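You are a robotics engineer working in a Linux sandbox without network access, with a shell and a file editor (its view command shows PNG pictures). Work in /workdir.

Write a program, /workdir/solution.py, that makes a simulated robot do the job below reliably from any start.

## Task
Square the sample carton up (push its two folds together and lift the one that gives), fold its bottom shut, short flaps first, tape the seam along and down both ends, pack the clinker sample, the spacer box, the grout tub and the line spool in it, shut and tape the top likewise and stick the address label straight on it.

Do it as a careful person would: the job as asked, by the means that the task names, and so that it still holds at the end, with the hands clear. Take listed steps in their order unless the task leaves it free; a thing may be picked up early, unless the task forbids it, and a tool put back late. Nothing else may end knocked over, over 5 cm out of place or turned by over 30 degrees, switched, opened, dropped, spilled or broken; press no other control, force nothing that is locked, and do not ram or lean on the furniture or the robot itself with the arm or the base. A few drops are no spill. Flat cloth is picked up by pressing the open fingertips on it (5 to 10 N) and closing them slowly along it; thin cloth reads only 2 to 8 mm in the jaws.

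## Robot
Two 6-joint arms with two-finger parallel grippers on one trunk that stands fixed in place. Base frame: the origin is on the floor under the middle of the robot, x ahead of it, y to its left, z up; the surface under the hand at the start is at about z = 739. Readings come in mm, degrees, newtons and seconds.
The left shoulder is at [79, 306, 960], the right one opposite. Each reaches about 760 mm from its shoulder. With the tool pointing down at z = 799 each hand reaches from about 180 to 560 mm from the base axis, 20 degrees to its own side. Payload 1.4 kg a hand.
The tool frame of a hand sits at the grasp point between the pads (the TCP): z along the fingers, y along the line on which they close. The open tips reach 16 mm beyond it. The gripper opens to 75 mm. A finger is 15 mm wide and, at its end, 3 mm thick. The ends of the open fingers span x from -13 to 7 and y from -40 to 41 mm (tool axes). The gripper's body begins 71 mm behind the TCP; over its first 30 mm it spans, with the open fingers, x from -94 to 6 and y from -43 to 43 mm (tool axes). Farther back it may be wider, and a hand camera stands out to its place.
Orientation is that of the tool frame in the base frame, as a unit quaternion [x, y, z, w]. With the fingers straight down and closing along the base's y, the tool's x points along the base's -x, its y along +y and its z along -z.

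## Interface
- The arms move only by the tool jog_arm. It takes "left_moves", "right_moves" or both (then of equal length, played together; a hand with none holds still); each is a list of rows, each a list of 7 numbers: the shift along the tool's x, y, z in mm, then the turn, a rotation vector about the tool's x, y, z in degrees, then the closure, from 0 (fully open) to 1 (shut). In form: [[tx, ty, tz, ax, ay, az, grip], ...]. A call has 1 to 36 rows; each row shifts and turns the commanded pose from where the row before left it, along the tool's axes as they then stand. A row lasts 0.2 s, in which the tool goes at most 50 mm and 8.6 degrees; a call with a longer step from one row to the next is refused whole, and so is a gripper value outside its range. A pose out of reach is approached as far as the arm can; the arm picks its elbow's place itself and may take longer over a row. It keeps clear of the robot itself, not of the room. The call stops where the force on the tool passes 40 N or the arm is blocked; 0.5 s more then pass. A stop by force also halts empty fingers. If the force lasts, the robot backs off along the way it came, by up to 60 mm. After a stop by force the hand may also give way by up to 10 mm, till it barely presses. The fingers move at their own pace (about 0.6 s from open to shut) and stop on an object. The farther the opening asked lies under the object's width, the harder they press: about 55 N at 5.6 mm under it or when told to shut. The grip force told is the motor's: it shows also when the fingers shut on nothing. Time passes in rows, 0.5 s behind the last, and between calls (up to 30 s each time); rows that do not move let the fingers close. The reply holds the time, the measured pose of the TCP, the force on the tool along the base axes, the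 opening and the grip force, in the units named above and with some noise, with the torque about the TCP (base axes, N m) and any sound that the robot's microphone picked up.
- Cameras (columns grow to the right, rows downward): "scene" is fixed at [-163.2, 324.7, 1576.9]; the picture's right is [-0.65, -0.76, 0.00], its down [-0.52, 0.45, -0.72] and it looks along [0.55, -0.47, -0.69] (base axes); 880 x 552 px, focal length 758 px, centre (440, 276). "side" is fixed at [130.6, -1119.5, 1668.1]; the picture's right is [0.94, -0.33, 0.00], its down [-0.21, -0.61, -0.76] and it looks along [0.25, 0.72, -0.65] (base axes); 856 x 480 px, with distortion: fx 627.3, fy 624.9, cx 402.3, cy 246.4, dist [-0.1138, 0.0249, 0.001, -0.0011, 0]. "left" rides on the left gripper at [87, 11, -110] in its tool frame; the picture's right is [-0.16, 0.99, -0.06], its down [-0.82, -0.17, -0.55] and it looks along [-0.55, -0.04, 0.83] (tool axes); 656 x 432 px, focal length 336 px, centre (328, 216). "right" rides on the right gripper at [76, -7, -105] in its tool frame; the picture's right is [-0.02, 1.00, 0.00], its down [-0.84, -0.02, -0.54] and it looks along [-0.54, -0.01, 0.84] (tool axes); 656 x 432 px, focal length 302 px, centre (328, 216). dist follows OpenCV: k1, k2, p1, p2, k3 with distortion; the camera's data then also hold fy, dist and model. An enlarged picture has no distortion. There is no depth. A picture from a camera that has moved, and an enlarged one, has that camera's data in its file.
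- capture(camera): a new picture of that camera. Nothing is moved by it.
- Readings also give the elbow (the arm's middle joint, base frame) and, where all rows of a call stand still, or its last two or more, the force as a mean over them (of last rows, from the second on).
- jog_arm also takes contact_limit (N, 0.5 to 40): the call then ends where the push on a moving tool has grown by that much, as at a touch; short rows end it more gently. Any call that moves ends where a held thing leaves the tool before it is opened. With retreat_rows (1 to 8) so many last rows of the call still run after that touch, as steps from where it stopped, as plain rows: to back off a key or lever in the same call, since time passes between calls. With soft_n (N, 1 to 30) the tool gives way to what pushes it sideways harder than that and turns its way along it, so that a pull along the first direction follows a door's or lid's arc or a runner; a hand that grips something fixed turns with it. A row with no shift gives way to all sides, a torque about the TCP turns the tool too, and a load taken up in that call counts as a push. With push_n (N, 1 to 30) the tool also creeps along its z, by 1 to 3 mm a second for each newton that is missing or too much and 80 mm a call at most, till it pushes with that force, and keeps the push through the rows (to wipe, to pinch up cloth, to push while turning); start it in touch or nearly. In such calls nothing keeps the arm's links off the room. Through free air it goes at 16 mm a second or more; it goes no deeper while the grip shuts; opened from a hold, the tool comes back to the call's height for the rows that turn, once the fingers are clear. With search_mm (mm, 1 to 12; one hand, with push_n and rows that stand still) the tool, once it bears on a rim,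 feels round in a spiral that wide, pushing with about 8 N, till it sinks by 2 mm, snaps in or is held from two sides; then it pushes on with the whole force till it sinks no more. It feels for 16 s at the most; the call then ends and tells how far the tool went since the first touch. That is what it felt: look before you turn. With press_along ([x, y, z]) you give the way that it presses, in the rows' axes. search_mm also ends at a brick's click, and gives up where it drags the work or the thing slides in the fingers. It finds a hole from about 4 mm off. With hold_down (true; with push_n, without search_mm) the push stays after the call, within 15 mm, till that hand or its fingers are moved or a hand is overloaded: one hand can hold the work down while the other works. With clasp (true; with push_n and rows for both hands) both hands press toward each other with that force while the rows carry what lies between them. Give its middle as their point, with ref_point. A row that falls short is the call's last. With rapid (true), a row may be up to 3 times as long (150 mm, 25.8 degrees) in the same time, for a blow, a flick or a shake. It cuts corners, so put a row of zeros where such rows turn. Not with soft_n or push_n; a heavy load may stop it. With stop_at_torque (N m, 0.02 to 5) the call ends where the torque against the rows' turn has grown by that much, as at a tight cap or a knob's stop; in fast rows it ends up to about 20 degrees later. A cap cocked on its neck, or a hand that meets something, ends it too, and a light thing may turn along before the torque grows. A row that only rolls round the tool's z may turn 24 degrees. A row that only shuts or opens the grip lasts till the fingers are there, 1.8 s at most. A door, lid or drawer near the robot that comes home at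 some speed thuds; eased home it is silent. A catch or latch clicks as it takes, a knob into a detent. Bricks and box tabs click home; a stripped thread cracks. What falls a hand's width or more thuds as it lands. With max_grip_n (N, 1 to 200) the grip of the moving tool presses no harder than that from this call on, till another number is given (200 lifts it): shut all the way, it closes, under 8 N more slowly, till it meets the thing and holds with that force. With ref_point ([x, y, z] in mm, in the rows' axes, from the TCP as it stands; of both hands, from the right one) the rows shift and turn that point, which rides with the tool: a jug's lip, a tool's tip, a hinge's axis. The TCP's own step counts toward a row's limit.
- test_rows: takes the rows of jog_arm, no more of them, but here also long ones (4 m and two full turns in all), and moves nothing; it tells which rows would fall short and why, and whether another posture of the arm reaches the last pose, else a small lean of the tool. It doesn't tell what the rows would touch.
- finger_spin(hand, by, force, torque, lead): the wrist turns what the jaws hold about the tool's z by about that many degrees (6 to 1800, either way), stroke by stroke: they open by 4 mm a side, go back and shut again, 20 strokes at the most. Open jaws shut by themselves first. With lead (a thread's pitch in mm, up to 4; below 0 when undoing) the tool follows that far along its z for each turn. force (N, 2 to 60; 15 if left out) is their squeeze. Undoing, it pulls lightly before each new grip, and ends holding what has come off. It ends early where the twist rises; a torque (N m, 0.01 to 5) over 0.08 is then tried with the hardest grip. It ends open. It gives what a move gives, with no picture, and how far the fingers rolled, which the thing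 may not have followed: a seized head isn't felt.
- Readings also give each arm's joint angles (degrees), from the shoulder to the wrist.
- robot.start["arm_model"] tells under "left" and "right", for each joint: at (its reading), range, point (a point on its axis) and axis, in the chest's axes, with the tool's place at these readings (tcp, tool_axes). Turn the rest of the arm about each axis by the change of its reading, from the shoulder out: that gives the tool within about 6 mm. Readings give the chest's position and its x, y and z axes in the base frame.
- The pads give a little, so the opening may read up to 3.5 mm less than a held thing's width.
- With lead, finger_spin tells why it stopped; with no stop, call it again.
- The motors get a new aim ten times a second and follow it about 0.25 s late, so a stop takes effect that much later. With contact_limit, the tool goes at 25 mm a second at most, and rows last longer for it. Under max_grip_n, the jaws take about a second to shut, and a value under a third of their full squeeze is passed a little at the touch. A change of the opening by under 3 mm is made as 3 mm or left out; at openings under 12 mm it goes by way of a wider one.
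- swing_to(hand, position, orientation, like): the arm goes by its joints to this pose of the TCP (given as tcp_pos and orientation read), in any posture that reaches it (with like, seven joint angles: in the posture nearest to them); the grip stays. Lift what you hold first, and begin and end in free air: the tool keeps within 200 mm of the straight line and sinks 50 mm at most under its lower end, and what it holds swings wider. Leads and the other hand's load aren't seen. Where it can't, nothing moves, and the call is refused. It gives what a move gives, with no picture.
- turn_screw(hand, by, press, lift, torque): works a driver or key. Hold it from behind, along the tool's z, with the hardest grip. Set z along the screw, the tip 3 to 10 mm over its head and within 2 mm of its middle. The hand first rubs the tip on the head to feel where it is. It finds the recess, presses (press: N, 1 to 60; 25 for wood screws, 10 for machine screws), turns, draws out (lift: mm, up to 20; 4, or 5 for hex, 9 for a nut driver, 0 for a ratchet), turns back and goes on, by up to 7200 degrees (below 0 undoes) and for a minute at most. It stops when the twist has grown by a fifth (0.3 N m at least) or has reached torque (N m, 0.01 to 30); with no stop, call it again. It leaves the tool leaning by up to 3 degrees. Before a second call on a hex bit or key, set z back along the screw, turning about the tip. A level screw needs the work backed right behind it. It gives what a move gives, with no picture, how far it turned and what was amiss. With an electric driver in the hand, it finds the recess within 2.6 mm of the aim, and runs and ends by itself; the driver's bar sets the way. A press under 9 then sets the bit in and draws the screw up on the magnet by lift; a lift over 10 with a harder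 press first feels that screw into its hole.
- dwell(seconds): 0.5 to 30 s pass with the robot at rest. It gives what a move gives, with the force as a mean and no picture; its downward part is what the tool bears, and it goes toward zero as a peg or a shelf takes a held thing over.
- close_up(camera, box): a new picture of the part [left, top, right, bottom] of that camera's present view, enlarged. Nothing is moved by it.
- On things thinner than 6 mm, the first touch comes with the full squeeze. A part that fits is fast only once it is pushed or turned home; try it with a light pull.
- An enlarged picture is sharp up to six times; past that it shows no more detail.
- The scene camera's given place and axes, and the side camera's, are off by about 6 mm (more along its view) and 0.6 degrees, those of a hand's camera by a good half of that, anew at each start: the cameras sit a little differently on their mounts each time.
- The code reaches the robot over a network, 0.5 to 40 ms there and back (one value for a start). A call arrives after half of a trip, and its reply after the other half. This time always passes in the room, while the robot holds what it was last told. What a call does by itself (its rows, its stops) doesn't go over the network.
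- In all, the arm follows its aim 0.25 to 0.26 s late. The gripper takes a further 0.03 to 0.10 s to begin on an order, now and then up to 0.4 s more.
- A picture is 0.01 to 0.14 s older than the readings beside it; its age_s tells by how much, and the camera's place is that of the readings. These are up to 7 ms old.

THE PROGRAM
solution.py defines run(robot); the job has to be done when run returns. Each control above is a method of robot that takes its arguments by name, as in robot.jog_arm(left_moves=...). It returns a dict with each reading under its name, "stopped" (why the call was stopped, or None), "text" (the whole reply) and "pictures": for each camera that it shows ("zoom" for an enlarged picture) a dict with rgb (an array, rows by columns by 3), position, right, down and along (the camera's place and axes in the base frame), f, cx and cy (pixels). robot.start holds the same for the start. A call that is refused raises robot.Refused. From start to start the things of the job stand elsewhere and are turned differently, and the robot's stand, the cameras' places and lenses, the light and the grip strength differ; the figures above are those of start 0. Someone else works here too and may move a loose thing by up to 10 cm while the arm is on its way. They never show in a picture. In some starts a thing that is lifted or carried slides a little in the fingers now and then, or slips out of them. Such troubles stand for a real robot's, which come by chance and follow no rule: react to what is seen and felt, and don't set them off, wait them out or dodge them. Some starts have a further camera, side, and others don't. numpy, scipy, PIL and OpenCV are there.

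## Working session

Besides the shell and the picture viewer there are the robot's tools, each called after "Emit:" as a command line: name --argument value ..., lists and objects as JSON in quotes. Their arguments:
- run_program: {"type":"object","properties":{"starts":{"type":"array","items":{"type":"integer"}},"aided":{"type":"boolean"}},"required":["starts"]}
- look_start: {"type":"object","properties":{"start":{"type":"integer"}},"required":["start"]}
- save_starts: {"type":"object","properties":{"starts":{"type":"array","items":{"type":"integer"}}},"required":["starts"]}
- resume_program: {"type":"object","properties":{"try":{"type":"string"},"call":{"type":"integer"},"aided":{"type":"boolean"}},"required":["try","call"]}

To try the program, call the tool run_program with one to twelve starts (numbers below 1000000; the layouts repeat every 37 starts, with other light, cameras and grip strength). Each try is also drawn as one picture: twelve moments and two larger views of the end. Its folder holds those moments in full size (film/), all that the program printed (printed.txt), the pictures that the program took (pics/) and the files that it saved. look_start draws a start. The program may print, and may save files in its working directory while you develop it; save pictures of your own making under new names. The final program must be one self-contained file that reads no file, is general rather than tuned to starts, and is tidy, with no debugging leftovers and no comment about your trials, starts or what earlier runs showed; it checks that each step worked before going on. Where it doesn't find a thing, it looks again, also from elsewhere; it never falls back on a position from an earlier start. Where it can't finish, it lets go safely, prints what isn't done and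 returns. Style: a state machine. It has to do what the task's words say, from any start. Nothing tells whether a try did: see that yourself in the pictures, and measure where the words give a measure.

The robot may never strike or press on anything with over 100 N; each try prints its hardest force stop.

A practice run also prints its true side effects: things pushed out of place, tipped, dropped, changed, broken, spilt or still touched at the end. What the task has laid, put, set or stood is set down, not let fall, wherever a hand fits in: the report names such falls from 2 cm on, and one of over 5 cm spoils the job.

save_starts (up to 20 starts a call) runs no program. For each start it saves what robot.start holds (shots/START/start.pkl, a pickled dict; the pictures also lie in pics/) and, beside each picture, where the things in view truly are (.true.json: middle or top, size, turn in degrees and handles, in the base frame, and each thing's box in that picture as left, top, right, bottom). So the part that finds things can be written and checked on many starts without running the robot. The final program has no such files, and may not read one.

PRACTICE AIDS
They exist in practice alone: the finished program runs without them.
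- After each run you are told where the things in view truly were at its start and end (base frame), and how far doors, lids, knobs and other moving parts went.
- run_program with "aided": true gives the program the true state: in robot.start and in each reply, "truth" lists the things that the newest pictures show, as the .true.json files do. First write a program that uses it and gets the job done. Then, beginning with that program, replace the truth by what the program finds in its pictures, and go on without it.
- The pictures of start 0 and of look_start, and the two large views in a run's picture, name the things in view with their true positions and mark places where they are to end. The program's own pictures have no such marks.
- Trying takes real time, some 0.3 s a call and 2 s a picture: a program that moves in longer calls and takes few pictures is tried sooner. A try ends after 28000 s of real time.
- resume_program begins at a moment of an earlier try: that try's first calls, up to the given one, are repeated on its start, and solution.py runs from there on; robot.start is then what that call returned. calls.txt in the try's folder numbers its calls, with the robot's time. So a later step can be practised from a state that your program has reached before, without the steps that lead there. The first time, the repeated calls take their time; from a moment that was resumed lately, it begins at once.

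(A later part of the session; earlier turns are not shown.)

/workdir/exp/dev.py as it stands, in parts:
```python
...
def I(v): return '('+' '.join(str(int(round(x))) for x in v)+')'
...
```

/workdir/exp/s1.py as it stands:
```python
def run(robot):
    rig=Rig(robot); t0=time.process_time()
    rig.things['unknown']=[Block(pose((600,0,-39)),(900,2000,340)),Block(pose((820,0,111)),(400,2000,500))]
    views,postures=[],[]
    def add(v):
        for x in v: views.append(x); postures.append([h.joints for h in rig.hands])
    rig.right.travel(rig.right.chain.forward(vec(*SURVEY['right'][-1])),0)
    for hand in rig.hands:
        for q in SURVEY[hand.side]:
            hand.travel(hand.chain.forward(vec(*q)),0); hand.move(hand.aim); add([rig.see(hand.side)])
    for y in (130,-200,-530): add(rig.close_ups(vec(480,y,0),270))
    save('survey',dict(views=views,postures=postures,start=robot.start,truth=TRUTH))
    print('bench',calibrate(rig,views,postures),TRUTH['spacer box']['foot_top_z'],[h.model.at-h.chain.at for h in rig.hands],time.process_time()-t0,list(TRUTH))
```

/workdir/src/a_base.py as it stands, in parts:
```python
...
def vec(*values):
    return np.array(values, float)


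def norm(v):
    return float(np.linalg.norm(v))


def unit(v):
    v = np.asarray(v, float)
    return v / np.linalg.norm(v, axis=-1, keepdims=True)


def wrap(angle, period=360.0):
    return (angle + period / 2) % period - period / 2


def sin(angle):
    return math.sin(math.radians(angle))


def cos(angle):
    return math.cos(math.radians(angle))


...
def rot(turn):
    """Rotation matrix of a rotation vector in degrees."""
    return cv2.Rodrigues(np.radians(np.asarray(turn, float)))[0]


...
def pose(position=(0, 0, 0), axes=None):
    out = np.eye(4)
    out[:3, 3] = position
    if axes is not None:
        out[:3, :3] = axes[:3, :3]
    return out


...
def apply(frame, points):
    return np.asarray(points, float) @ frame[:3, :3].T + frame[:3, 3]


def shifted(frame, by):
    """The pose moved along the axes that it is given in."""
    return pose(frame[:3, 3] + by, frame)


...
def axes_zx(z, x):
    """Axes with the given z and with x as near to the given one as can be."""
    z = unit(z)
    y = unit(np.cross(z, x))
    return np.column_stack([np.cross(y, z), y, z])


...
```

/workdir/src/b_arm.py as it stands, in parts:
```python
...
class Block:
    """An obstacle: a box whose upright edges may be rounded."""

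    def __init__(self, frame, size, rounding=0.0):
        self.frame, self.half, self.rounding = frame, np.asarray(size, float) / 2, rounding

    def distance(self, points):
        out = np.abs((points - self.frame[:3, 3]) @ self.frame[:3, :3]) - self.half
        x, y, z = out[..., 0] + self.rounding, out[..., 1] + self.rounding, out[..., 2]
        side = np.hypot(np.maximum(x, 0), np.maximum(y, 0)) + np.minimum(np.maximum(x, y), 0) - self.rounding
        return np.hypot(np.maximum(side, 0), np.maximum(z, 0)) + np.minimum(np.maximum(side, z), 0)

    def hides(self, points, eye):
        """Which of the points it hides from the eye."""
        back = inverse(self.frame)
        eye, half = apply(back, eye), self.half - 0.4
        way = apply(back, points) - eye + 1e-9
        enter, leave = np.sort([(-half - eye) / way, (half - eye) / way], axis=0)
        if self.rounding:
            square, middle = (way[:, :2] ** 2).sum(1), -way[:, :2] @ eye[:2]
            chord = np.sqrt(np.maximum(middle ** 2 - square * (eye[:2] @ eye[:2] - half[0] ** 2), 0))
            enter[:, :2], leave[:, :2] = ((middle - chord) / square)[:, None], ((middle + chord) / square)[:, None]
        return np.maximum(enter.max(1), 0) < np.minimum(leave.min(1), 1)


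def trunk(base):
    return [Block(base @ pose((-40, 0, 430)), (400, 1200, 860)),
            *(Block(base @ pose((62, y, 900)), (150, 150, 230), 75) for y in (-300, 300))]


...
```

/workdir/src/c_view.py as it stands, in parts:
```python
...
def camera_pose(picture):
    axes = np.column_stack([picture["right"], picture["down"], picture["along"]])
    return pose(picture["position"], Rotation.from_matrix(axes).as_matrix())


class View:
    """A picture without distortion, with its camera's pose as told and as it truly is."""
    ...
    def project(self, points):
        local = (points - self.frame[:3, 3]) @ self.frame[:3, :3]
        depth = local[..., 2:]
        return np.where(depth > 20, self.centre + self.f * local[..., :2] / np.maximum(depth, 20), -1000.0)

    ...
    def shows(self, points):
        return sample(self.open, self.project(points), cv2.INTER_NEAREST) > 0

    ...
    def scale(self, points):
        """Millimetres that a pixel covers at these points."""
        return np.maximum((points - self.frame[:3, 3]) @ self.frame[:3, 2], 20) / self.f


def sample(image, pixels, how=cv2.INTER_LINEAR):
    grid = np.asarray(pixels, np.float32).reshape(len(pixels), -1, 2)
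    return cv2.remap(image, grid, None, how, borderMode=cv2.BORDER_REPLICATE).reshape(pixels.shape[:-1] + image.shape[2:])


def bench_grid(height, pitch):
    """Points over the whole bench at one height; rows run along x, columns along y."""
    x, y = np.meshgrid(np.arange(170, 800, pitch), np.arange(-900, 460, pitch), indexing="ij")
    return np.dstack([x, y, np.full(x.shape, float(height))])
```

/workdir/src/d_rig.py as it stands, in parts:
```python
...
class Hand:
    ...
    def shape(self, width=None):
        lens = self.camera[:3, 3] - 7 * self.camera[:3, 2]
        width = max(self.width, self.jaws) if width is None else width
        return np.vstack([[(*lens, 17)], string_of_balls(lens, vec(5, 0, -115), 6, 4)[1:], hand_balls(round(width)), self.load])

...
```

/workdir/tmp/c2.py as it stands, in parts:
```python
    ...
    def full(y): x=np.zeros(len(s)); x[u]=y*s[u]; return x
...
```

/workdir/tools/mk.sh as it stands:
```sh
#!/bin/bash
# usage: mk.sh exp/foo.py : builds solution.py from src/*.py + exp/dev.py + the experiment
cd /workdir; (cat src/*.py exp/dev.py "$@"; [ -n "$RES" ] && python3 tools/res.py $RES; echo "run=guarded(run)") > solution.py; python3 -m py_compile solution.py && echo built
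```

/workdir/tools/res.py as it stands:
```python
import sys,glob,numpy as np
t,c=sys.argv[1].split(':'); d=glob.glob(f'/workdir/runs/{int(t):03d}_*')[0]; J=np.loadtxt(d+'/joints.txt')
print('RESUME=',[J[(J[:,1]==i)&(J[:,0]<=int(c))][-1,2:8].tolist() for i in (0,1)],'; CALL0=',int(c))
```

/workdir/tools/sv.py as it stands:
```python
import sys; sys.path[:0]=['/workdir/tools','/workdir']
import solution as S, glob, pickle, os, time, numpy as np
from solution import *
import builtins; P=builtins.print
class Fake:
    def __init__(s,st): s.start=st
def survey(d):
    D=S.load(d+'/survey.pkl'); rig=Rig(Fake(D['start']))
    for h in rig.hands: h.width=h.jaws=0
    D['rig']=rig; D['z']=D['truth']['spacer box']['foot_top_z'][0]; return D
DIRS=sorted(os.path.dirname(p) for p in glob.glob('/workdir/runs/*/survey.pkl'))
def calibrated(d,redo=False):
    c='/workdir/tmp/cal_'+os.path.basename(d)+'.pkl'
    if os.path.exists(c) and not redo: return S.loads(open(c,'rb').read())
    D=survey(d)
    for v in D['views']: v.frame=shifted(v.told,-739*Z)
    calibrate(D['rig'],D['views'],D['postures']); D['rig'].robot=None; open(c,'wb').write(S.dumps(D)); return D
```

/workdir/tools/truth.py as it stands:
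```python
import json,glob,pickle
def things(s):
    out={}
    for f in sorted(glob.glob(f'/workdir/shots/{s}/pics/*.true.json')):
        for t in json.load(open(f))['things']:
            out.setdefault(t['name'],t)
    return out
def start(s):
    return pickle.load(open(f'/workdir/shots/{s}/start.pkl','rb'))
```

View /workdir/tmp/m.jpg

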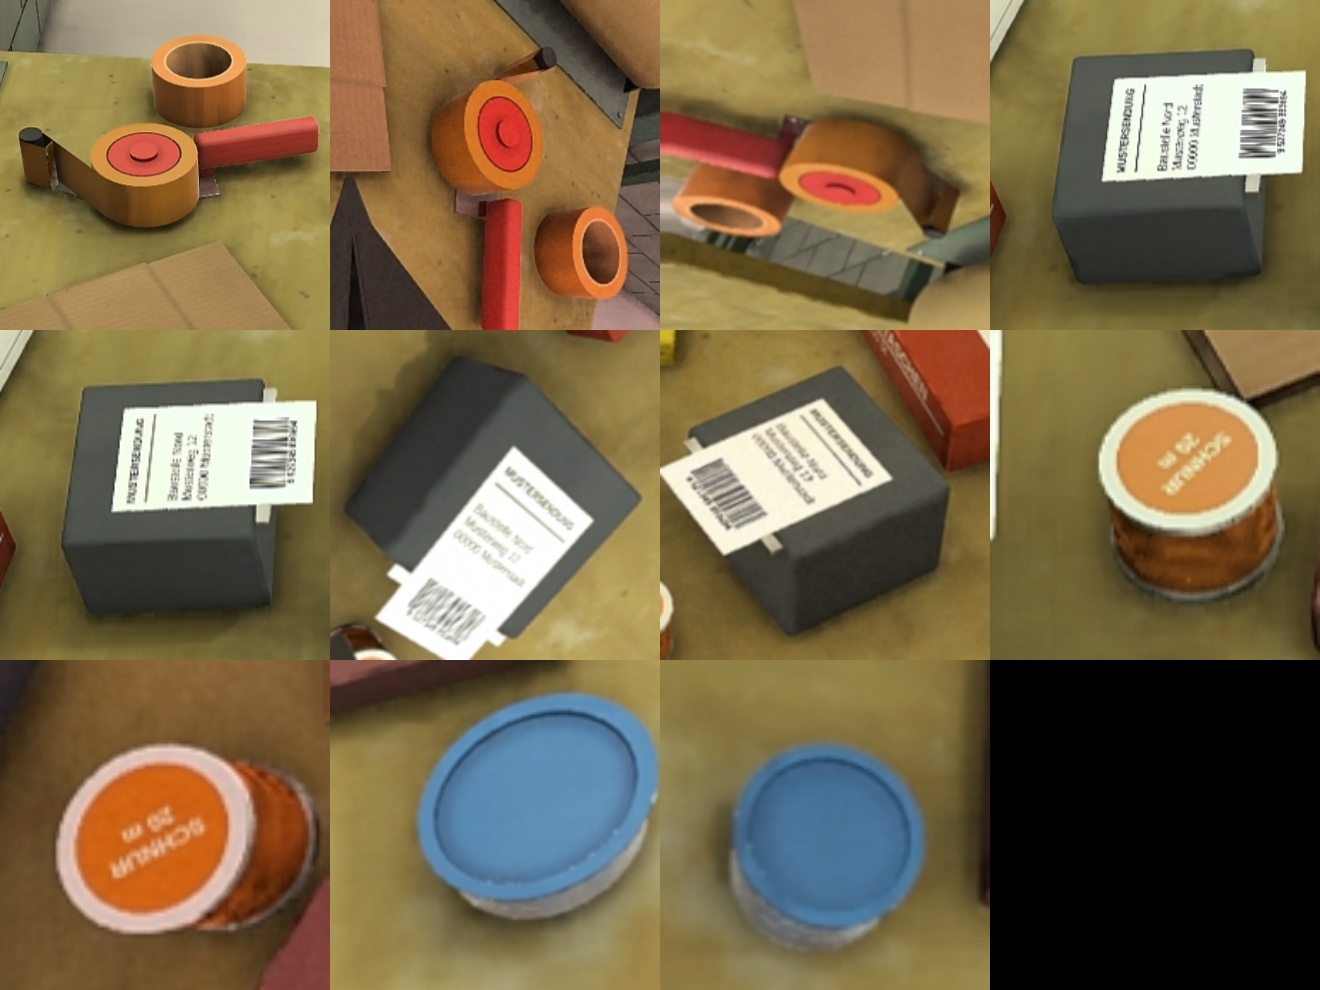

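```bash
cd /workdir && python3 - <<'E'
s=open('src/b_arm.py').read()
s=s.replace('''    """An obstacle: a box whose upright edges may be rounded."""

    def __init__(self, frame, size, rounding=0.0):
        self.frame, self.half, self.rounding = frame, np.asarray(size, float) / 2, rounding
''','''    """A box, or a cylinder along its frame's z."""

    def __init__(self, frame, size, colour=None):
        """The size of a box has three numbers, that of a cylinder two."""
        self.frame, self.colour = frame, colour
        self.half = vec(size[0], size[-2], size[-1]) / 2
        self.rounding = self.half[0] if len(size) == 2 else 0.0
''').replace("(150, 150, 230), 75)","(150, 230))")
open('src/b_arm.py','w').write(s)
E
cat > src/f_find.py <<'E'


# ---------------------------------------------------------------- finding things

COLOURS = {  # hue, its tolerance, least and most saturation, least and most brightness
    "blue": (212, 30, 0.3, 1.2, 0.15, 1.2), "green": (135, 40, 0.3, 1.2, 0.1, 1.2),
    "yellow": (52, 14, 0.55, 1.2, 0.4, 1.2), "orange": (27, 15, 0.45, 1.2, 0.35, 1.2),
    "red": (0, 15, 0.55, 1.2, 0.3, 1.2), "brick": (355, 24, 0.25, 0.75, 0.15, 0.9),
    "white": (0, 999, -0.2, 0.28, 0.55, 1.2), "dark": (0, 999, -0.2, 0.45, -0.2, 0.48),
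}


def likeness(rgb, colour):
    """How well pixels match a named colour, from 0 to 1."""
    hue, tolerance, *limits = COLOURS[colour]
    h, s, v = cv2.cvtColor(np.float32(rgb).reshape(-1, 1, 3) / 255, cv2.COLOR_RGB2HSV)[:, 0].T
    inside = np.min([s - limits[0], limits[1] - s, v - limits[2], limits[3] - v], axis=0)
    return (np.exp(-(wrap(h - hue) / tolerance) ** 4 / 2) * np.clip(0.5 + inside / 0.16, 0, 1)).reshape(rgb.shape[:-1])


def contrasts(rgb):
    """Colours in a space where equal steps are about equally telling."""
    mix = np.float32([[0.33, 0.33, 0.33], [1.4, -1.4, 0], [0.45, 0.45, -0.9]])
    return cv2.transform(cv2.log(np.float32(rgb).reshape(len(rgb), -1, 3) + 30), mix).reshape(rgb.shape)


def edge_marks(block, spacing):
    """Points along a block's edges, in units of its half size, and the edges' directions there."""
    if block.rounding:
        angles = np.linspace(0, 360, max(8, int(8 * block.rounding / spacing)), endpoint=False)
        return np.array([[(cos(a), sin(a), z), (-sin(a), cos(a), 0)] for z in (-1, 1) for a in angles]).swapaxes(0, 1)
    marks = []
    for axis, half in enumerate(block.half):
        count = int(2 * half / spacing)
        marks += [[np.roll(((2 * k + 1) / count - 1, *corner), axis), np.roll(X, axis)]
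                  for corner in itertools.product((-1, 1), repeat=2) for k in range(count)]
    return np.reshape(marks, (-1, 2, 3)).swapaxes(0, 1)


def from_above(views, height):
    """The bench at one height as seen from straight above: a grid of points and the views' median colour at each."""
    grid = bench_grid(height, 2)
    layers = np.full((len(views), *grid.shape), 999, np.int16)
    for layer, view in zip(layers, views):
        seen = view.shows(grid) & (view.scale(grid) < 2.4)
        layer[seen] = view.colours(grid)[seen]
    middle = np.maximum((layers < 999).sum(0) - 1, 0) // 2
    return grid, np.take_along_axis(np.sort(layers, axis=0), middle[None], 0)[0] % 999


def scan(shape, sizes, yaws, views, allowed):
    """The likeliest places (x, y, yaw) of a shape, by the outline and the colours of its top."""
    blocks = shape(0, 0, 0, *sizes)
    tops = [np.abs(block.frame[2, :3]) @ block.half + block.frame[2, 3] for block in blocks]
    blocks = [block for block, top in zip(blocks, tops) if top > max(tops) - 14]
    grid, picture = from_above(views, max(tops) - 2)
    along_x, along_y = np.gradient(cv2.GaussianBlur(contrasts(picture), (0, 0), 0.8), axis=(0, 1))
    edges = ((along_x + 1j * along_y) ** 2).sum(2) / ((along_x ** 2 + along_y ** 2).sum(2) + 0.025 ** 2)
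    edges = [cv2.GaussianBlur(np.float32(part), (0, 0), 1.5) for part in (edges.real, edges.imag)]
    outline, directions, patches = [], [], []
    for block in blocks:
        marks, along = edge_marks(block, 3)
        up = marks @ block.frame[2, :3] > 0.95
        outline.append(apply(block.frame, marks[up] * block.half))
        directions.append(along[up] @ block.frame[:2, :3].T @ (1, 1j))
        if block.colour:
            patches.append((apply(block.frame, 0.83 * marks[up] * block.half), likeness(picture, block.colour)))

    def gathered(field, points, weights, yaw):
        cells = np.rint(points @ rot(yaw * Z)[:2].T / 2).astype(int)
        reach = np.abs(cells).max()
        kernel = np.zeros((2 * reach + 1, 2 * reach + 1), np.float32)
        np.add.at(kernel, tuple((cells + reach).T), weights / len(points))
        return cv2.filter2D(np.float32(field), -1, kernel, borderType=cv2.BORDER_CONSTANT)

    scores = []
    for yaw in yaws:
        across = -(np.concatenate(directions) * complex(cos(yaw), sin(yaw))) ** 2
        score = sum(gathered(part, np.vstack(outline), weights, yaw) for part, weights in zip(edges, (across.real, across.imag)))
        for points, field in patches:
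            score *= 0.05 + gathered(field, points, 1.0, yaw)
        scores.append(score)
    best, places = np.max(scores, axis=0) * allowed(grid), []
    least = 0.6 * best.max()
    while len(places) < 3 and best.max() > least:
        cell = np.unravel_index(best.argmax(), best.shape)
        places.append((*grid[cell][:2], yaws[np.argmax([score[cell] for score in scores])]))
        best[np.linalg.norm(grid - grid[cell], axis=2) < 25] = 0
    return places


def in_sight(view, points, blocks):
    seen = view.shows(points)
    for block in blocks:
        seen &= ~block.hides(points, view.frame[:3, 3])
    return seen


def edge_profiles(view, pixels, along, across, reach):
    """For each pixel, how clearly an edge of its direction shows at each step across it, from 0 to 1."""
    steps = np.arange(-reach - 1, reach + 2, dtype=np.float32)[:, None]
    lines = np.float32(pixels)[:, None] + steps * np.float32(across)[:, None]
    changes = []
    for offset in (-4, -2, 0, 2, 4):
        colours = contrasts(sample(view.rgb, lines + offset * np.float32(along)[:, None]))
        changes.append(colours[:, 2:] - colours[:, :-2])
    strength = np.sqrt((np.mean(changes, axis=0) ** 2).sum(2))
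    peaks = (strength == ndimage.maximum_filter1d(strength, 3)) * sample(view.open, lines[:, 1:-1], cv2.INTER_NEAREST)
    doubt = 0.025 ** 2 + 4 * np.median(strength, axis=1, keepdims=True) ** 2 + 3 * np.var(changes, axis=0).sum(2)
    return peaks * strength ** 2 / (strength ** 2 + doubt)


def fit(shape, guess, spread, views, others=()):
    """The parameters near a guess at which a shape's edges lie best on the views' edges, and how well (0 to 1)."""
    random = np.random.default_rng(0)
    guess, spread = np.asarray(guess, float), np.asarray(spread, float)
    free = np.diag(spread)[spread > 0]
    marks = [edge_marks(block, 16) for block in shape(*guess)]

    def points_at(x):
        return np.vstack([apply(block.frame, mark[0] * block.half) for block, mark in zip(shape(*(guess + x @ free)), marks)])

    x, scatter, quality = np.zeros(len(free)), np.eye(len(free)), 0.0
    for _ in range(3):
        blocks, points = shape(*(guess + x @ free)), points_at(x)
        directions = np.vstack([mark[1] @ block.frame[:3, :3].T for block, mark in zip(blocks, marks)])
        moved = np.array([points + directions] + [points_at(x + 0.01 * e) for e in np.eye(len(x))])
        parts = []
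        for view in views:
            pixels = view.project(points)
            shifts = view.project(moved) - pixels
            seen = in_sight(view, points, [*blocks, *others]) & (np.linalg.norm(shifts[0], axis=1) * view.scale(points) > 0.3)
            if seen.any():
                step = np.maximum(1, 0.8 / view.scale(points[seen]))[:, None]
                along = unit(shifts[0, seen])
                across = along[:, ::-1] * (1, -1)
                parts.append(((view, pixels[seen], along * step, across * step), (shifts[1:, seen] * across / step).sum(2) / 0.01))
        if not parts:
            break
        slopes = np.hstack([part[1] for part in parts])
        reach = int(np.clip(2.5 * np.linalg.norm(scatter @ slopes, axis=0).max(), 14, 60))
        profiles = np.vstack([edge_profiles(*part[0], reach) for part in parts])
        middles = np.arange(len(profiles)) * profiles.shape[1] + reach
        shift, scatter = np.zeros(len(x)), np.vstack([scatter, 0.15 * np.eye(len(x))])
        for _ in range(7):
            width = 2 * int(np.clip(0.35 * np.linalg.norm(scatter @ slopes, axis=0).mean(), 1, 6)) + 1
            soft = ndimage.uniform_filter1d(ndimage.maximum_filter1d(profiles, width), width)
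            soft[:, [0, -1]] = 0
            trials = shift + random.normal(size=(400, len(scatter))) @ scatter
            offsets = np.clip(np.rint(trials @ slopes), -reach, reach).astype(int)
            hits = soft.ravel()[middles + offsets].sum(1)
            best = trials[np.argsort(((x + trials) ** 2).sum(1) - hits)[:30]]
            shift, quality = best.mean(0), hits.max() / (len(profiles) + 5)
            scatter = 1.2 * (best - shift) / math.sqrt(len(best))
        x += shift
    return guess + x @ free, quality
E
cat > src/g_things.py <<'E'


# ---------------------------------------------------------------- the things

def placed(x, y, yaw, z=0.0):
    return pose((x, y, z), rot(yaw * Z))


def cuboid(colour, x, y, yaw, length, width, height):
    return [Block(placed(x, y, yaw, height / 2), (length, width, height), colour)]


def drum(colour, core, share, x, y, yaw, diameter, height):
    """A cylinder whose top shows a smaller circle."""
    return [Block(placed(x, y, yaw, height / 2), (diameter, height), colour),
            Block(placed(x, y, yaw, height - 1), (share * diameter, 2), core)]


def tape_gun(x, y, yaw, a=110, b=53, c=76, d=55, e=-128, f=-24, g=120, h=20, i=36, j=107, k=-58):
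    """The gun on its side, by the middle of its roll; x points from the handle toward the head."""
    frame = placed(x, y, yaw, 29)
    return [Block(frame, (a, 2*(b-29)), "orange"), Block(frame, (c, 2*(d-29)), "red"),
            Block(frame @ pose((e, f, 0)), (g, h, i), "red"), Block(frame @ pose((j, k, 0)), (24, 52))]


def feeder(x, y, yaw, a=114, b=76, c=75, d=29, e=112, f=120):
    """The label feeder, by the middle of its label; x points from the label's free end into the feeder."""
    return [Block(placed(x, y, yaw, c-.5), (a, b, 1), "white"), Block(placed(x, y, yaw, 37) @ pose(d * X), (e, f, 74), "dark")]


def bench(x, y, yaw):
    """The bench, by a point on its near edge."""
    return [Block(placed(x, y, yaw, -20) @ pose(400 * X), (800, 1800, 40))]


class Carton:
    """The carton's shape. Its frame sits in the middle of the tube: z to the end in work, y to the left wall.

    Flaps are listed left, right, front, back; 0 degrees is in line with the wall and 90 is shut.
    """

    def __init__(self, x, y, yaw, lying, sealed, corner=90.0, flaps=(0, 0, 0, 0)):
        self.place, self.lying, self.sealed, self.corner, self.flaps = vec(x, y, yaw), lying, sealed, corner, vec(*flaps)
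        self.across = vec(sin(corner), -cos(corner), 0)
        if lying:
            self.frame = placed(x, y, yaw, 4) @ pose(axes=rot(-90 * Y)) @ pose(80 * self.across)
        else:
            self.frame = placed(x, y, yaw, 54.5 if sealed else 130.5)

    def wall(self, k):
        """The frame in the middle of a wall: x outward, z as the carton's."""
        side = vec(-self.across[1], self.across[0], 0)
        middle, outward = ((110 * Y, side), (-110 * Y, -side), (-80 * self.across, -X), (80 * self.across, X))[k]
        return self.frame @ pose(middle + 2 * outward, axes_zx(Z, outward))

    def blocks(self):
        out = []
        for k, angle in enumerate(self.flaps):
            wall, (length, hinge) = self.wall(k), (160, 46.5) if k < 2 else (220, 50.5)
            out.append(Block(wall, (4, length, 2 * hinge)))
            for way, turn in ((1, angle), (-1, 90 * self.sealed)):
                flap = wall @ pose((-2, 0, way * hinge), rot(-way * turn * Y)) @ pose((2, 0, way * 40))
                out.append(Block(flap, (4, length - 6, 80)))
        return out


def flat_carton(x, y, yaw):
    return Carton(x, y, yaw, True, False, 2).blocks()


Kind = collections.namedtuple("Kind", "shape sizes yaws")
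HALF_TURN = range(0, 180, 10)
KINDS = {
    "sample carton": Kind(flat_carton, (), range(-60, 61, 2)),
    "label feeder": Kind(feeder, (), range(-48, 49, 6)),
    "tape gun": Kind(tape_gun, (), range(-120, 121, 4)),
    "spare roll": Kind(functools.partial(drum, "orange", None, 0.74), (103, 49), [0]),
    "crayon pack": Kind(functools.partial(cuboid, "yellow"), (151, 60, 22), HALF_TURN),
    "grout tub": Kind(functools.partial(drum, "blue", "blue", 0.82), (54, 38), [0]),
    "line spool": Kind(functools.partial(drum, None, "orange", 0.8), (52, 37), [0]),
    "spacer box": Kind(functools.partial(cuboid, "green"), (80, 48, 35), HALF_TURN),
    "clinker sample": Kind(functools.partial(cuboid, "brick"), (115, 52, 25), HALF_TURN),
}
E
cat >> exp/dev.py <<'E'
def overlay(v,blocks,size=330,pad=1.25,others=()):
    P=np.vstack([apply(b.frame,edge_marks(b,7)[0]*b.half) for b in blocks]); u=v.project(P); ok=u[:,0]>-999
    if not ok.any(): return np.zeros((size,size,3),np.uint8)
    w=np.clip(u[ok],0,v.rgb.shape[1::-1]); c=(w.min(0)+w.max(0))/2; r=max(20,(w.max(0)-w.min(0)).max()/2*pad); k=size/2/r
    im=cv2.warpAffine(v.rgb,np.array([[k,0,size/2-k*c[0]],[0,k,size/2-k*c[1]]]),(size,size))
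    for p in u[in_sight(v,P,[*blocks,*others])]: cv2.circle(im,tuple(np.rint((p-c)*k+size/2).astype(int).tolist()),1,(0,255,255),-1)
    return im
def sheet(ims,name,cols=4):
    ims=list(ims); ims+=[ims[0]*0]*(-len(ims)%cols); cv2.imwrite(name,np.vstack([np.hstack(ims[i:i+cols]) for i in range(0,len(ims),cols)])[...,::-1])
E
tools/mk.sh exp/s1.py; cat > tmp/p1.py <<'E'
import sys; sys.path.insert(0,'tools')
from sv import *
def true_place(T,n):
    t=T[{'tape gun':'red tape gun','spare roll':'spare tape roll','label feeder':'address label'}.get(n,n)]; p=vec(*t['centre'][:2],t['yaw'])
    if n=='tape gun': p[:2]=(np.array(t['handles'][0])+rot(p[2]*Z)@vec(128,24,0))[:2]
    if n in('sample carton','label feeder'): p[2]+=90
    return p,t['size']
if __name__=='__main__':
  for d in DIRS:
    D=calibrated(d); V=D['views']; t0=time.time(); o=[]
    for n,k in KINDS.items():
        pl=scan(*k,V,lambda g:1); R=[]
        for p in pl:
            c=vec(*p[:2],20); W=sorted([v for v in V if v.shows(c[None])[0]],key=lambda v:v.scale(c))[:6]
            R+=[fit(k.shape,[*p,*k.sizes],[4,4,(k.yaws[1]-k.yaws[0])*.7 if len(k.yaws)>1 else 0,*(.06*s for s in k.sizes)],W)]
        p,q=max(R,key=lambda r:r[1]); tp,ts=true_place(D['truth'],n); e=p[:3]-tp; e[2]=wrap(e[2],180)*(len(k.yaws)>1)
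        o+=[f"{n[:6]}{I(e)}{I(p[3:]-ts[-len(k.sizes):]) if k.sizes else ''}"+'/'.join('%.2f'%r[1] for r in R)]
    P(d[-3:],round(time.time()-t0),*o)
E
python3 tmp/p1.py
```

```text
built
111 12 sample(-8 6 0)0.54/0.32/0.33 label (-12 9 0)0.57 tape g(-4 9 0)0.58 spare (0 6 0)(1 0)0.68/0.62 crayon(-15 8 1)(0 0 -1)0.65 grout (-12 8 0)(1 1)0.57 line s(-13 6 0)(0 -1)0.70 spacer(-11 7 1)(0 0 -2)0.68 clinke(-11 5 1)(0 0 -2)0.79
112 11 sample(3 -2 -1)0.54/0.36/0.36 label (5 -1 0)0.62 tape g(6 1 1)0.51 spare (2 -1 0)(-2 0)0.67/0.50 crayon(6 0 0)(0 0 -2)0.59 grout (6 0 0)(0 0)0.53 line s(6 1 0)(0 1)0.65 spacer(6 -1 -1)(0 0 -2)0.68 clinke(5 0 0)(0 0 -1)0.69
113 11 sample(-13 -2 0)0.56/0.35/0.35 label (-11 -1 -1)0.60 tape g(-13 1 -1)0.55 spare (-13 -3 0)(0 0)0.69/0.53 crayon(-10 -1 0)(0 0 -1)0.60 grout (-10 0 0)(1 1)0.67 line s(-11 -1 0)(0 -1)0.68 spacer(-10 -1 0)(0 0 -2)0.65 clinke(-11 -1 0)(0 0 -1)0.68
116 10 sample(6 0 1)0.50/0.36/0.21 label (6 2 0)0.56 tape g(10 3 -1)0.53 spare (7 0 0)(0 0)0.72/0.56 crayon(7 2 0)(1 1 -1)0.62 grout (6 1 0)(1 1)0.60 line s(8 2 0)(0 0)0.72 spacer(7 2 0)(-1 0 -1)0.67 clinke(7 1 0)(-1 0 -1)0.72/0.30/0.35
117 10 sample(-1 -2 0)0.59/0.32/0.39 label (3 -2 -1)0.55 tape g(2 0 3)0.50 spare (-5 -3 0)(0 1)0.53/0.79 crayon(3 -3 -1)(1 -3 -1)0.61 grout (4 -3 0)(1 -2)0.53 line s(4 -1 0)(1 1)0.67 spacer(3 -1 0)(0 0 -2)0.64 clinke(2 -1 -1)(0 0 -2)0.68
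118 10 sample(-8 3 0)0.58/0.33/0.36 label (-8 3 0)0.58 tape g(-9 6 0)0.56 spare (-8 3 0)(-1 1)0.64/0.56 crayon(-8 4 0)(-1 0 -1)0.60 grout (-7 4 0)(2 0)0.59 line s(-7 4 0)(0 1)0.65 spacer(-8 4 0)(0 1 -3)0.67 clinke(-7 4 0)(0 0 -1)0.64/0.30/0.28
```

```bash
cd /workdir && cat > tmp/p2.py <<'E'
exec(open('tmp/p1.py').read().split("if __name__")[0])
ims=[]
for d in DIRS:
    D=calibrated(d); V=D['views']; o=[]
    for n,x0,sp in (('tape gun',[110,53,76,55,-128,-24,120,20,36,107,-58],[2,2,2,2,4,3,4,3,5,3,3]),('label feeder',[114,76,75,29,112,120],[3]*6)):
        k=KINDS[n]; p=scan(*k,V,lambda g:1)[0]; c=vec(*p[:2],20); W=sorted([v for v in V if v.shows(c[None])[0]],key=lambda v:v.scale(c))[:12]
        x,q=fit(k.shape,[*p,*x0],[3,3,1.5,*sp],W); tp,ts=true_place(D['truth'],n); o+=[x[:3]-tp,I(x[3:]),round(q,2),I(ts)]
        if n=='tape gun' and d in DIRS[3:5]: ims+=[overlay(v,k.shape(*x),440,1.05) for v in W[:3]]
    P(*o)
sheet(ims,'tmp/m.jpg',3)
E
python3 tmp/p2.py
```

```text
[-4.5  9.   0.1] (108 53 75 54 -127 -28 120 17 33 106 -58) 0.7 (307 125 58) [-11.    8.6   0.7] (116 77 76 31 109 118) 0.77 (76 114 0)
[ 5.5  0.5 -1.1] (108 54 74 54 -124 -28 128 20 28 106 -59) 0.65 (307 125 58) [ 5.4 -0.6 -0.6] (115 77 76 30 109 118) 0.72 (76 114 0)
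[-12.9   1.9  -0.3] (108 53 75 54 -129 -28 120 19 30 105 -59) 0.66 (307 125 58) [-10.4  -0.9   0. ] (115 77 76 30 108 118) 0.73 (76 114 0)
[ 9.8  3.8 -2.8] (108 53 75 54 -123 -25 123 23 38 107 -55) 0.59 (307 125 58) [7.1 1.9 0. ] (115 77 76 30 108 118) 0.74 (76 114 0)
[ 0.9 -0.2  8.9] (108 53 75 54 -128 -21 120 21 42 109 -59) 0.57 (307 125 58) [ 2.3 -2.4 -0.7] (116 77 76 31 107 118) 0.67 (76 114 0)
[-9.3  6.5 -1. ] (107 53 74 54 -124 -25 124 21 37 107 -58) 0.62 (307 125 58) [-7.9  3.5  0.1] (115 77 76 31 107 119) 0.73 (76 114 0)
```

View /workdir/tmp/m.jpg

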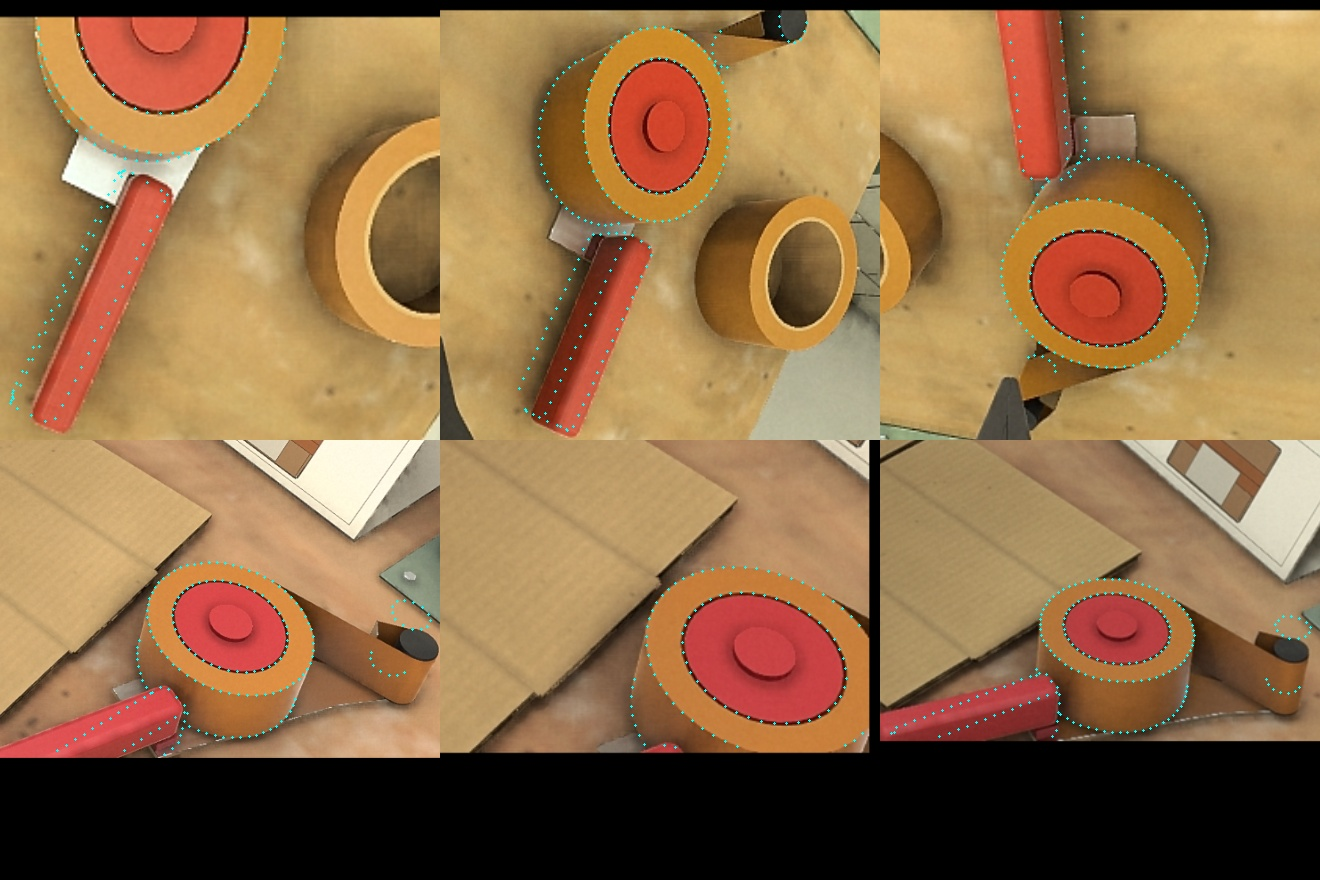

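```bash
cd /workdir && python3 - <<'E'
s=open('src/g_things.py').read()
a=s.index('def tape_gun'); b=s.index('class Carton')
s=s[:a]+'''HANDLE, ROLLER = vec(-128, -28, 0), vec(106, -59, 0)


def tape_gun(x, y, yaw):
    """The gun on its side, by the middle of its roll; x points from the handle toward the head."""
    frame = placed(x, y, yaw, 29)
    return [Block(frame, (108, 48), "orange"), Block(frame, (75, 50), "red"),
            Block(frame @ pose(HANDLE), (120, 19, 30), "red"), Block(frame @ pose(ROLLER), (24, 52), "dark")]


def feeder(x, y, yaw):
    """The label feeder, by the middle of its label; x points from the label's free end into the feeder."""
    return [Block(placed(x, y, yaw, 75), (115, 77, 1), "white"),
            Block(placed(x, y, yaw, 37) @ pose(30 * X), (109, 118, 74), "dark")]


def bench_edge(x, y, yaw):
    return [Block(placed(x, y, yaw), (1, 900, 1))]


'''+s[b:]
s=s.replace("range(-120, 121, 4)","range(-120, 121, 3)")
open('src/g_things.py','w').write(s)
E
tools/mk.sh exp/s1.py; cat > tmp/p3.py <<'E'
exec(open('tmp/p1.py').read().split("if __name__")[0])
import truth as TR
edge_ok=lambda g:(abs(g[...,1]+200)<3)&(g[...,0]<430)
for d in DIRS:
    D=calibrated(d); V=D['views']; n='tape gun'; k=KINDS[n]; p=scan(*k,V,lambda g:1)[0]; c=vec(*p[:2],20); W=sorted([v for v in V if v.shows(c[None])[0]],key=lambda v:v.scale(c))[:6]
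    x,q=fit(k.shape,p,[3,3,2],W); tp,ts=true_place(D['truth'],n); P(p-tp,x-tp,round(q,2),np.array(scan(bench_edge,(),np.arange(-14,14,.5),V,edge_ok)).tolist())
L={}
for s in range(37):
    T=TR.things(s); st=TR.start(s); z=[t['foot_top_z'][0] for n,t in T.items() if n in('spacer box','grout tub','clinker sample','line spool')][0]; o={}
    V=[View(c,p,shifted(camera_pose(p),-z*Z),[]) for c,p in st['pictures'].items() if c!='left']
    for v in V: v.scale=lambda p,v=v:View.scale(v,p)*.4
    for n,k in KINDS.items():
        try: p,sz=true_place(T,n); o[n]=np.r_[p,sz[3-len(k.sizes):]]; continue
        except KeyError: pass
        if n=='sample carton':
            a=[t for m,t in T.items() if m=='sample carton inside'][0]; p=np.array(a.get('centre',a.get('top')))+rot((a['yaw']+90)*Z)@vec(44.5,0,0); o[n]=vec(*p[:2],a['yaw']+90); continue
        ok=(lambda g:(np.linalg.norm(g[...,:2]-o['tape gun'][:2],axis=2)>100)&(g[...,1]<o['tape gun'][1])) if n=='spare roll' else (lambda g:g[...,1]<o['sample carton'][1]-200) if n=='tape gun' else (lambda g:g[...,1]>o['sample carton'][1])
        R=[fit(k.shape,[*p,*k.sizes],[4,4,2]+[0]*len(k.sizes),[v]) for v in V for p in scan(*k,[v],ok)[:1]]
        if R: o[n],q=max(R,key=lambda r:r[1]); o['q '+n]=q
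    o['edges']=[scan(bench_edge,(),np.arange(-14,14,1),[v],edge_ok)[:1] for v in V]; L[s]=o
pickle.dump(L,open('tmp/lay0.pkl','wb'))
for s,o in L.items(): P(s,I(o['sample carton']),'gun',I(o['tape gun']),round(o.get('q tape gun',1),1),'spare',I(o.get('spare roll',[0,0])[:2]),round(o.get('q spare roll',1),1),*[I(e[0][::2]) for e in o['edges'] if e],[k[2:] for k in o if k[:2]=='q ' and k[2:] not in('tape gun','spare roll')])
E
time python3 tmp/p3.py
```

```text
built
[-6.7 12.1 -3. ] [-4.4  9.5  0.1] 0.7 [[236.0, -202.0, 4.5]]
[ 9.4  2.8 -4. ] [ 6.1  0.3 -1. ] 0.64 [[344.0, -202.0, 5.0]]
[-10.4   5.9  -5. ] [-12.7   2.1  -1. ] 0.64 [[306.0, -202.0, 3.5]]
[12.2  5.8 -3. ] [ 9.7  4.  -0.3] 0.65 [[266.0, -202.0, 2.0]]
[-2.9 -5.1  3. ] [ 0.2 -0.7 -0.9] 0.69 [[258.0, -202.0, -4.5]]
[-11.1   8.4  -4. ] [-9.3  6.5 -0.2] 0.69 [[300.0, -198.0, 5.5]]
0 (371 -266 23) gun (533 -583 62) 0.6 spare (499 -810) 0.5 (216 3) (202 -1) (250 3) []
1 (503 -78 26) gun (599 -390 1) 0.6 spare (625 -637) 0.6 (344 5) (306 4) (336 5) []
2 (464 -227 36) gun (600 -593 23) 0.6 spare (720 -648) 0.2 (306 4) (324 4) (306 4) ['crayon pack']
3 (473 -252 -28) gun (450 -621 9) 0.6 spare (427 -841) 0.6 (264 -7) (260 10) (250 -7) ['crayon pack']
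4 (358 -124 8) gun (532 -461 -83) 0.6 spare (476 -626) 0.2 (244 2) (272 9) (180 0) ['crayon pack']
5 (442 -138 -10) gun (517 -560 5) 0.6 spare (631 -627) 0.1 (250 2) (290 6) (264 2) ['crayon pack']
6 (454 -256 7) gun (507 -594 -15) 0.6 spare (396 -758) 0.3 (222 -5) (292 1) (244 -4) ['crayon pack']
7 (446 -208 5) gun (609 -525 60) 0.6 spare (584 -745) 0.3 (292 5) (308 11) (304 5) ['crayon pack']
8 (491 -177 -1) gun (545 -604 17) 0.6 spare (576 -810) 0.6 (286 6) (302 8) (262 6) ['crayon pack']
9 (509 -81 8) gun (532 -430 -15) 0.6 spare (520 -652) 0.6 (234 6) (252 6) (242 6) []
10 (472 -97 -8) gun (492 -517 -41) 0.6 spare (458 -658) 0.3 (208 1) (208 2) (218 1) []
11 (478 -327 -25) gun (510 -707 -107) 0.5 spare (756 -743) 0.2 (252 -6) (226 7) (274 -5) []
12 (385 -173 -11) gun (497 -625 -32) 0.6 spare (484 -740) 0.4 (204 2) (242 10) (224 3) ['crayon pack']
13 (433 -211 -1) gun (509 -553 -18) 0.6 spare (468 -740) 0.7 (264 -4) (236 6) (258 -4) ['crayon pack']
14 (432 -266 10) gun (545 -639 -13) 0.7 spare (534 -785) 0.5 (276 4) (294 3) (264 4) []
15 (534 -186 8) gun (569 -545 46) 0.6 spare (796 -552) 0.2 (292 6) (304 11) (290 6) []
16 (513 -203 -2) gun (535 -520 9) 0.4 spare (494 -802) 0.3 (246 1) (282 7) (242 1) []
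17 (501 -99 -26) gun (484 -491 49) 0.6 spare (494 -724) 0.7 (292 -4) (262 1) (288 -4) ['crayon pack']
18 (508 -159 -29) gun (510 -531 3) 0.7 spare (778 -535) 0.1 (230 4) (232 5) (226 4) []
19 (495 -126 -41) gun (464 -441 36) 0.6 spare (562 -453) 0.2 (242 -6) (274 0) (250 -5) []
20 (494 -340 6) gun (565 -676 -6) 0.7 spare (653 -720) 0.2 (364 -5) (354 -1) (360 -5) ['crayon pack']
21 (504 -102 2) gun (549 -487 34) 0.5 spare (584 -666) 0.5 (270 6) (298 3) (296 7) []
22 (459 -255 -41) gun (463 -621 -21) 0.5 spare (438 -770) 0.5 (208 1) (276 9) (198 1) ['crayon pack']
23 (434 -96 6) gun (536 -488 -24) 0.6 spare (572 -704) 0.4 (284 6) (296 4) (294 6) ['crayon pack']
24 (484 -286 14) gun (586 -653 -19) 0.6 spare (510 -780) 0.3 (342 -5) (326 -5) (340 -5) ['crayon pack']
25 (423 -55 11) gun (487 -458 -27) 0.7 spare (518 -624) 0.5 (234 5) (248 1) (246 5) ['crayon pack']
26 (384 -142 19) gun (491 -459 10) 0.6 spare (395 -490) 0.2 (236 4) (244 6) (250 4) ['crayon pack']
27 (401 -53 15) gun (493 -429 -12) 0.6 spare (518 -606) 0.5 (234 7) (232 9) (228 6) []
28 (514 -209 -20) gun (524 -640 12) 0.5 spare (512 -800) 0.4 (290 -1) (284 -2) (292 -1) ['crayon pack']
29 (526 -323 0) gun (558 -674 -2) 0.6 spare (558 -818) 0.6 (284 3) (280 6) (294 3) []
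30 (522 -287 32) gun (566 -640 0) 0.6 spare (489 -780) 0.5 (300 -3) (284 -3) (284 -2) []
31 (455 -314 11) gun (552 -722 -27) 0.6 spare (497 -897) 0.6 (344 -7) (218 10) (326 -7) []
32 (450 -191 -6) gun (556 -547 -21) 0.6 spare (556 -770) 0.7 (246 6) (250 6) (264 6) []
33 (384 -266 5) gun (418 -611 -33) 0.4 spare (380 -850) 0.4 (192 0) (234 9) (202 -6) []
34 (462 -249 -2) gun (489 -582 27) 0.6 spare (474 -810) 0.6 (204 3) (280 4) (218 4) []
35 (397 -108 6) gun (480 -487 51) 0.6 spare (472 -727) 0.6 (246 0) (272 8) (238 0) ['crayon pack']
36 (454 -229 3) gun (586 -598 -42) 0.6 spare (534 -800) 0.3 (300 0) (288 2) (282 0) []
real	8m43.312s
user	8m40.038s
sys	0m5.354s
```

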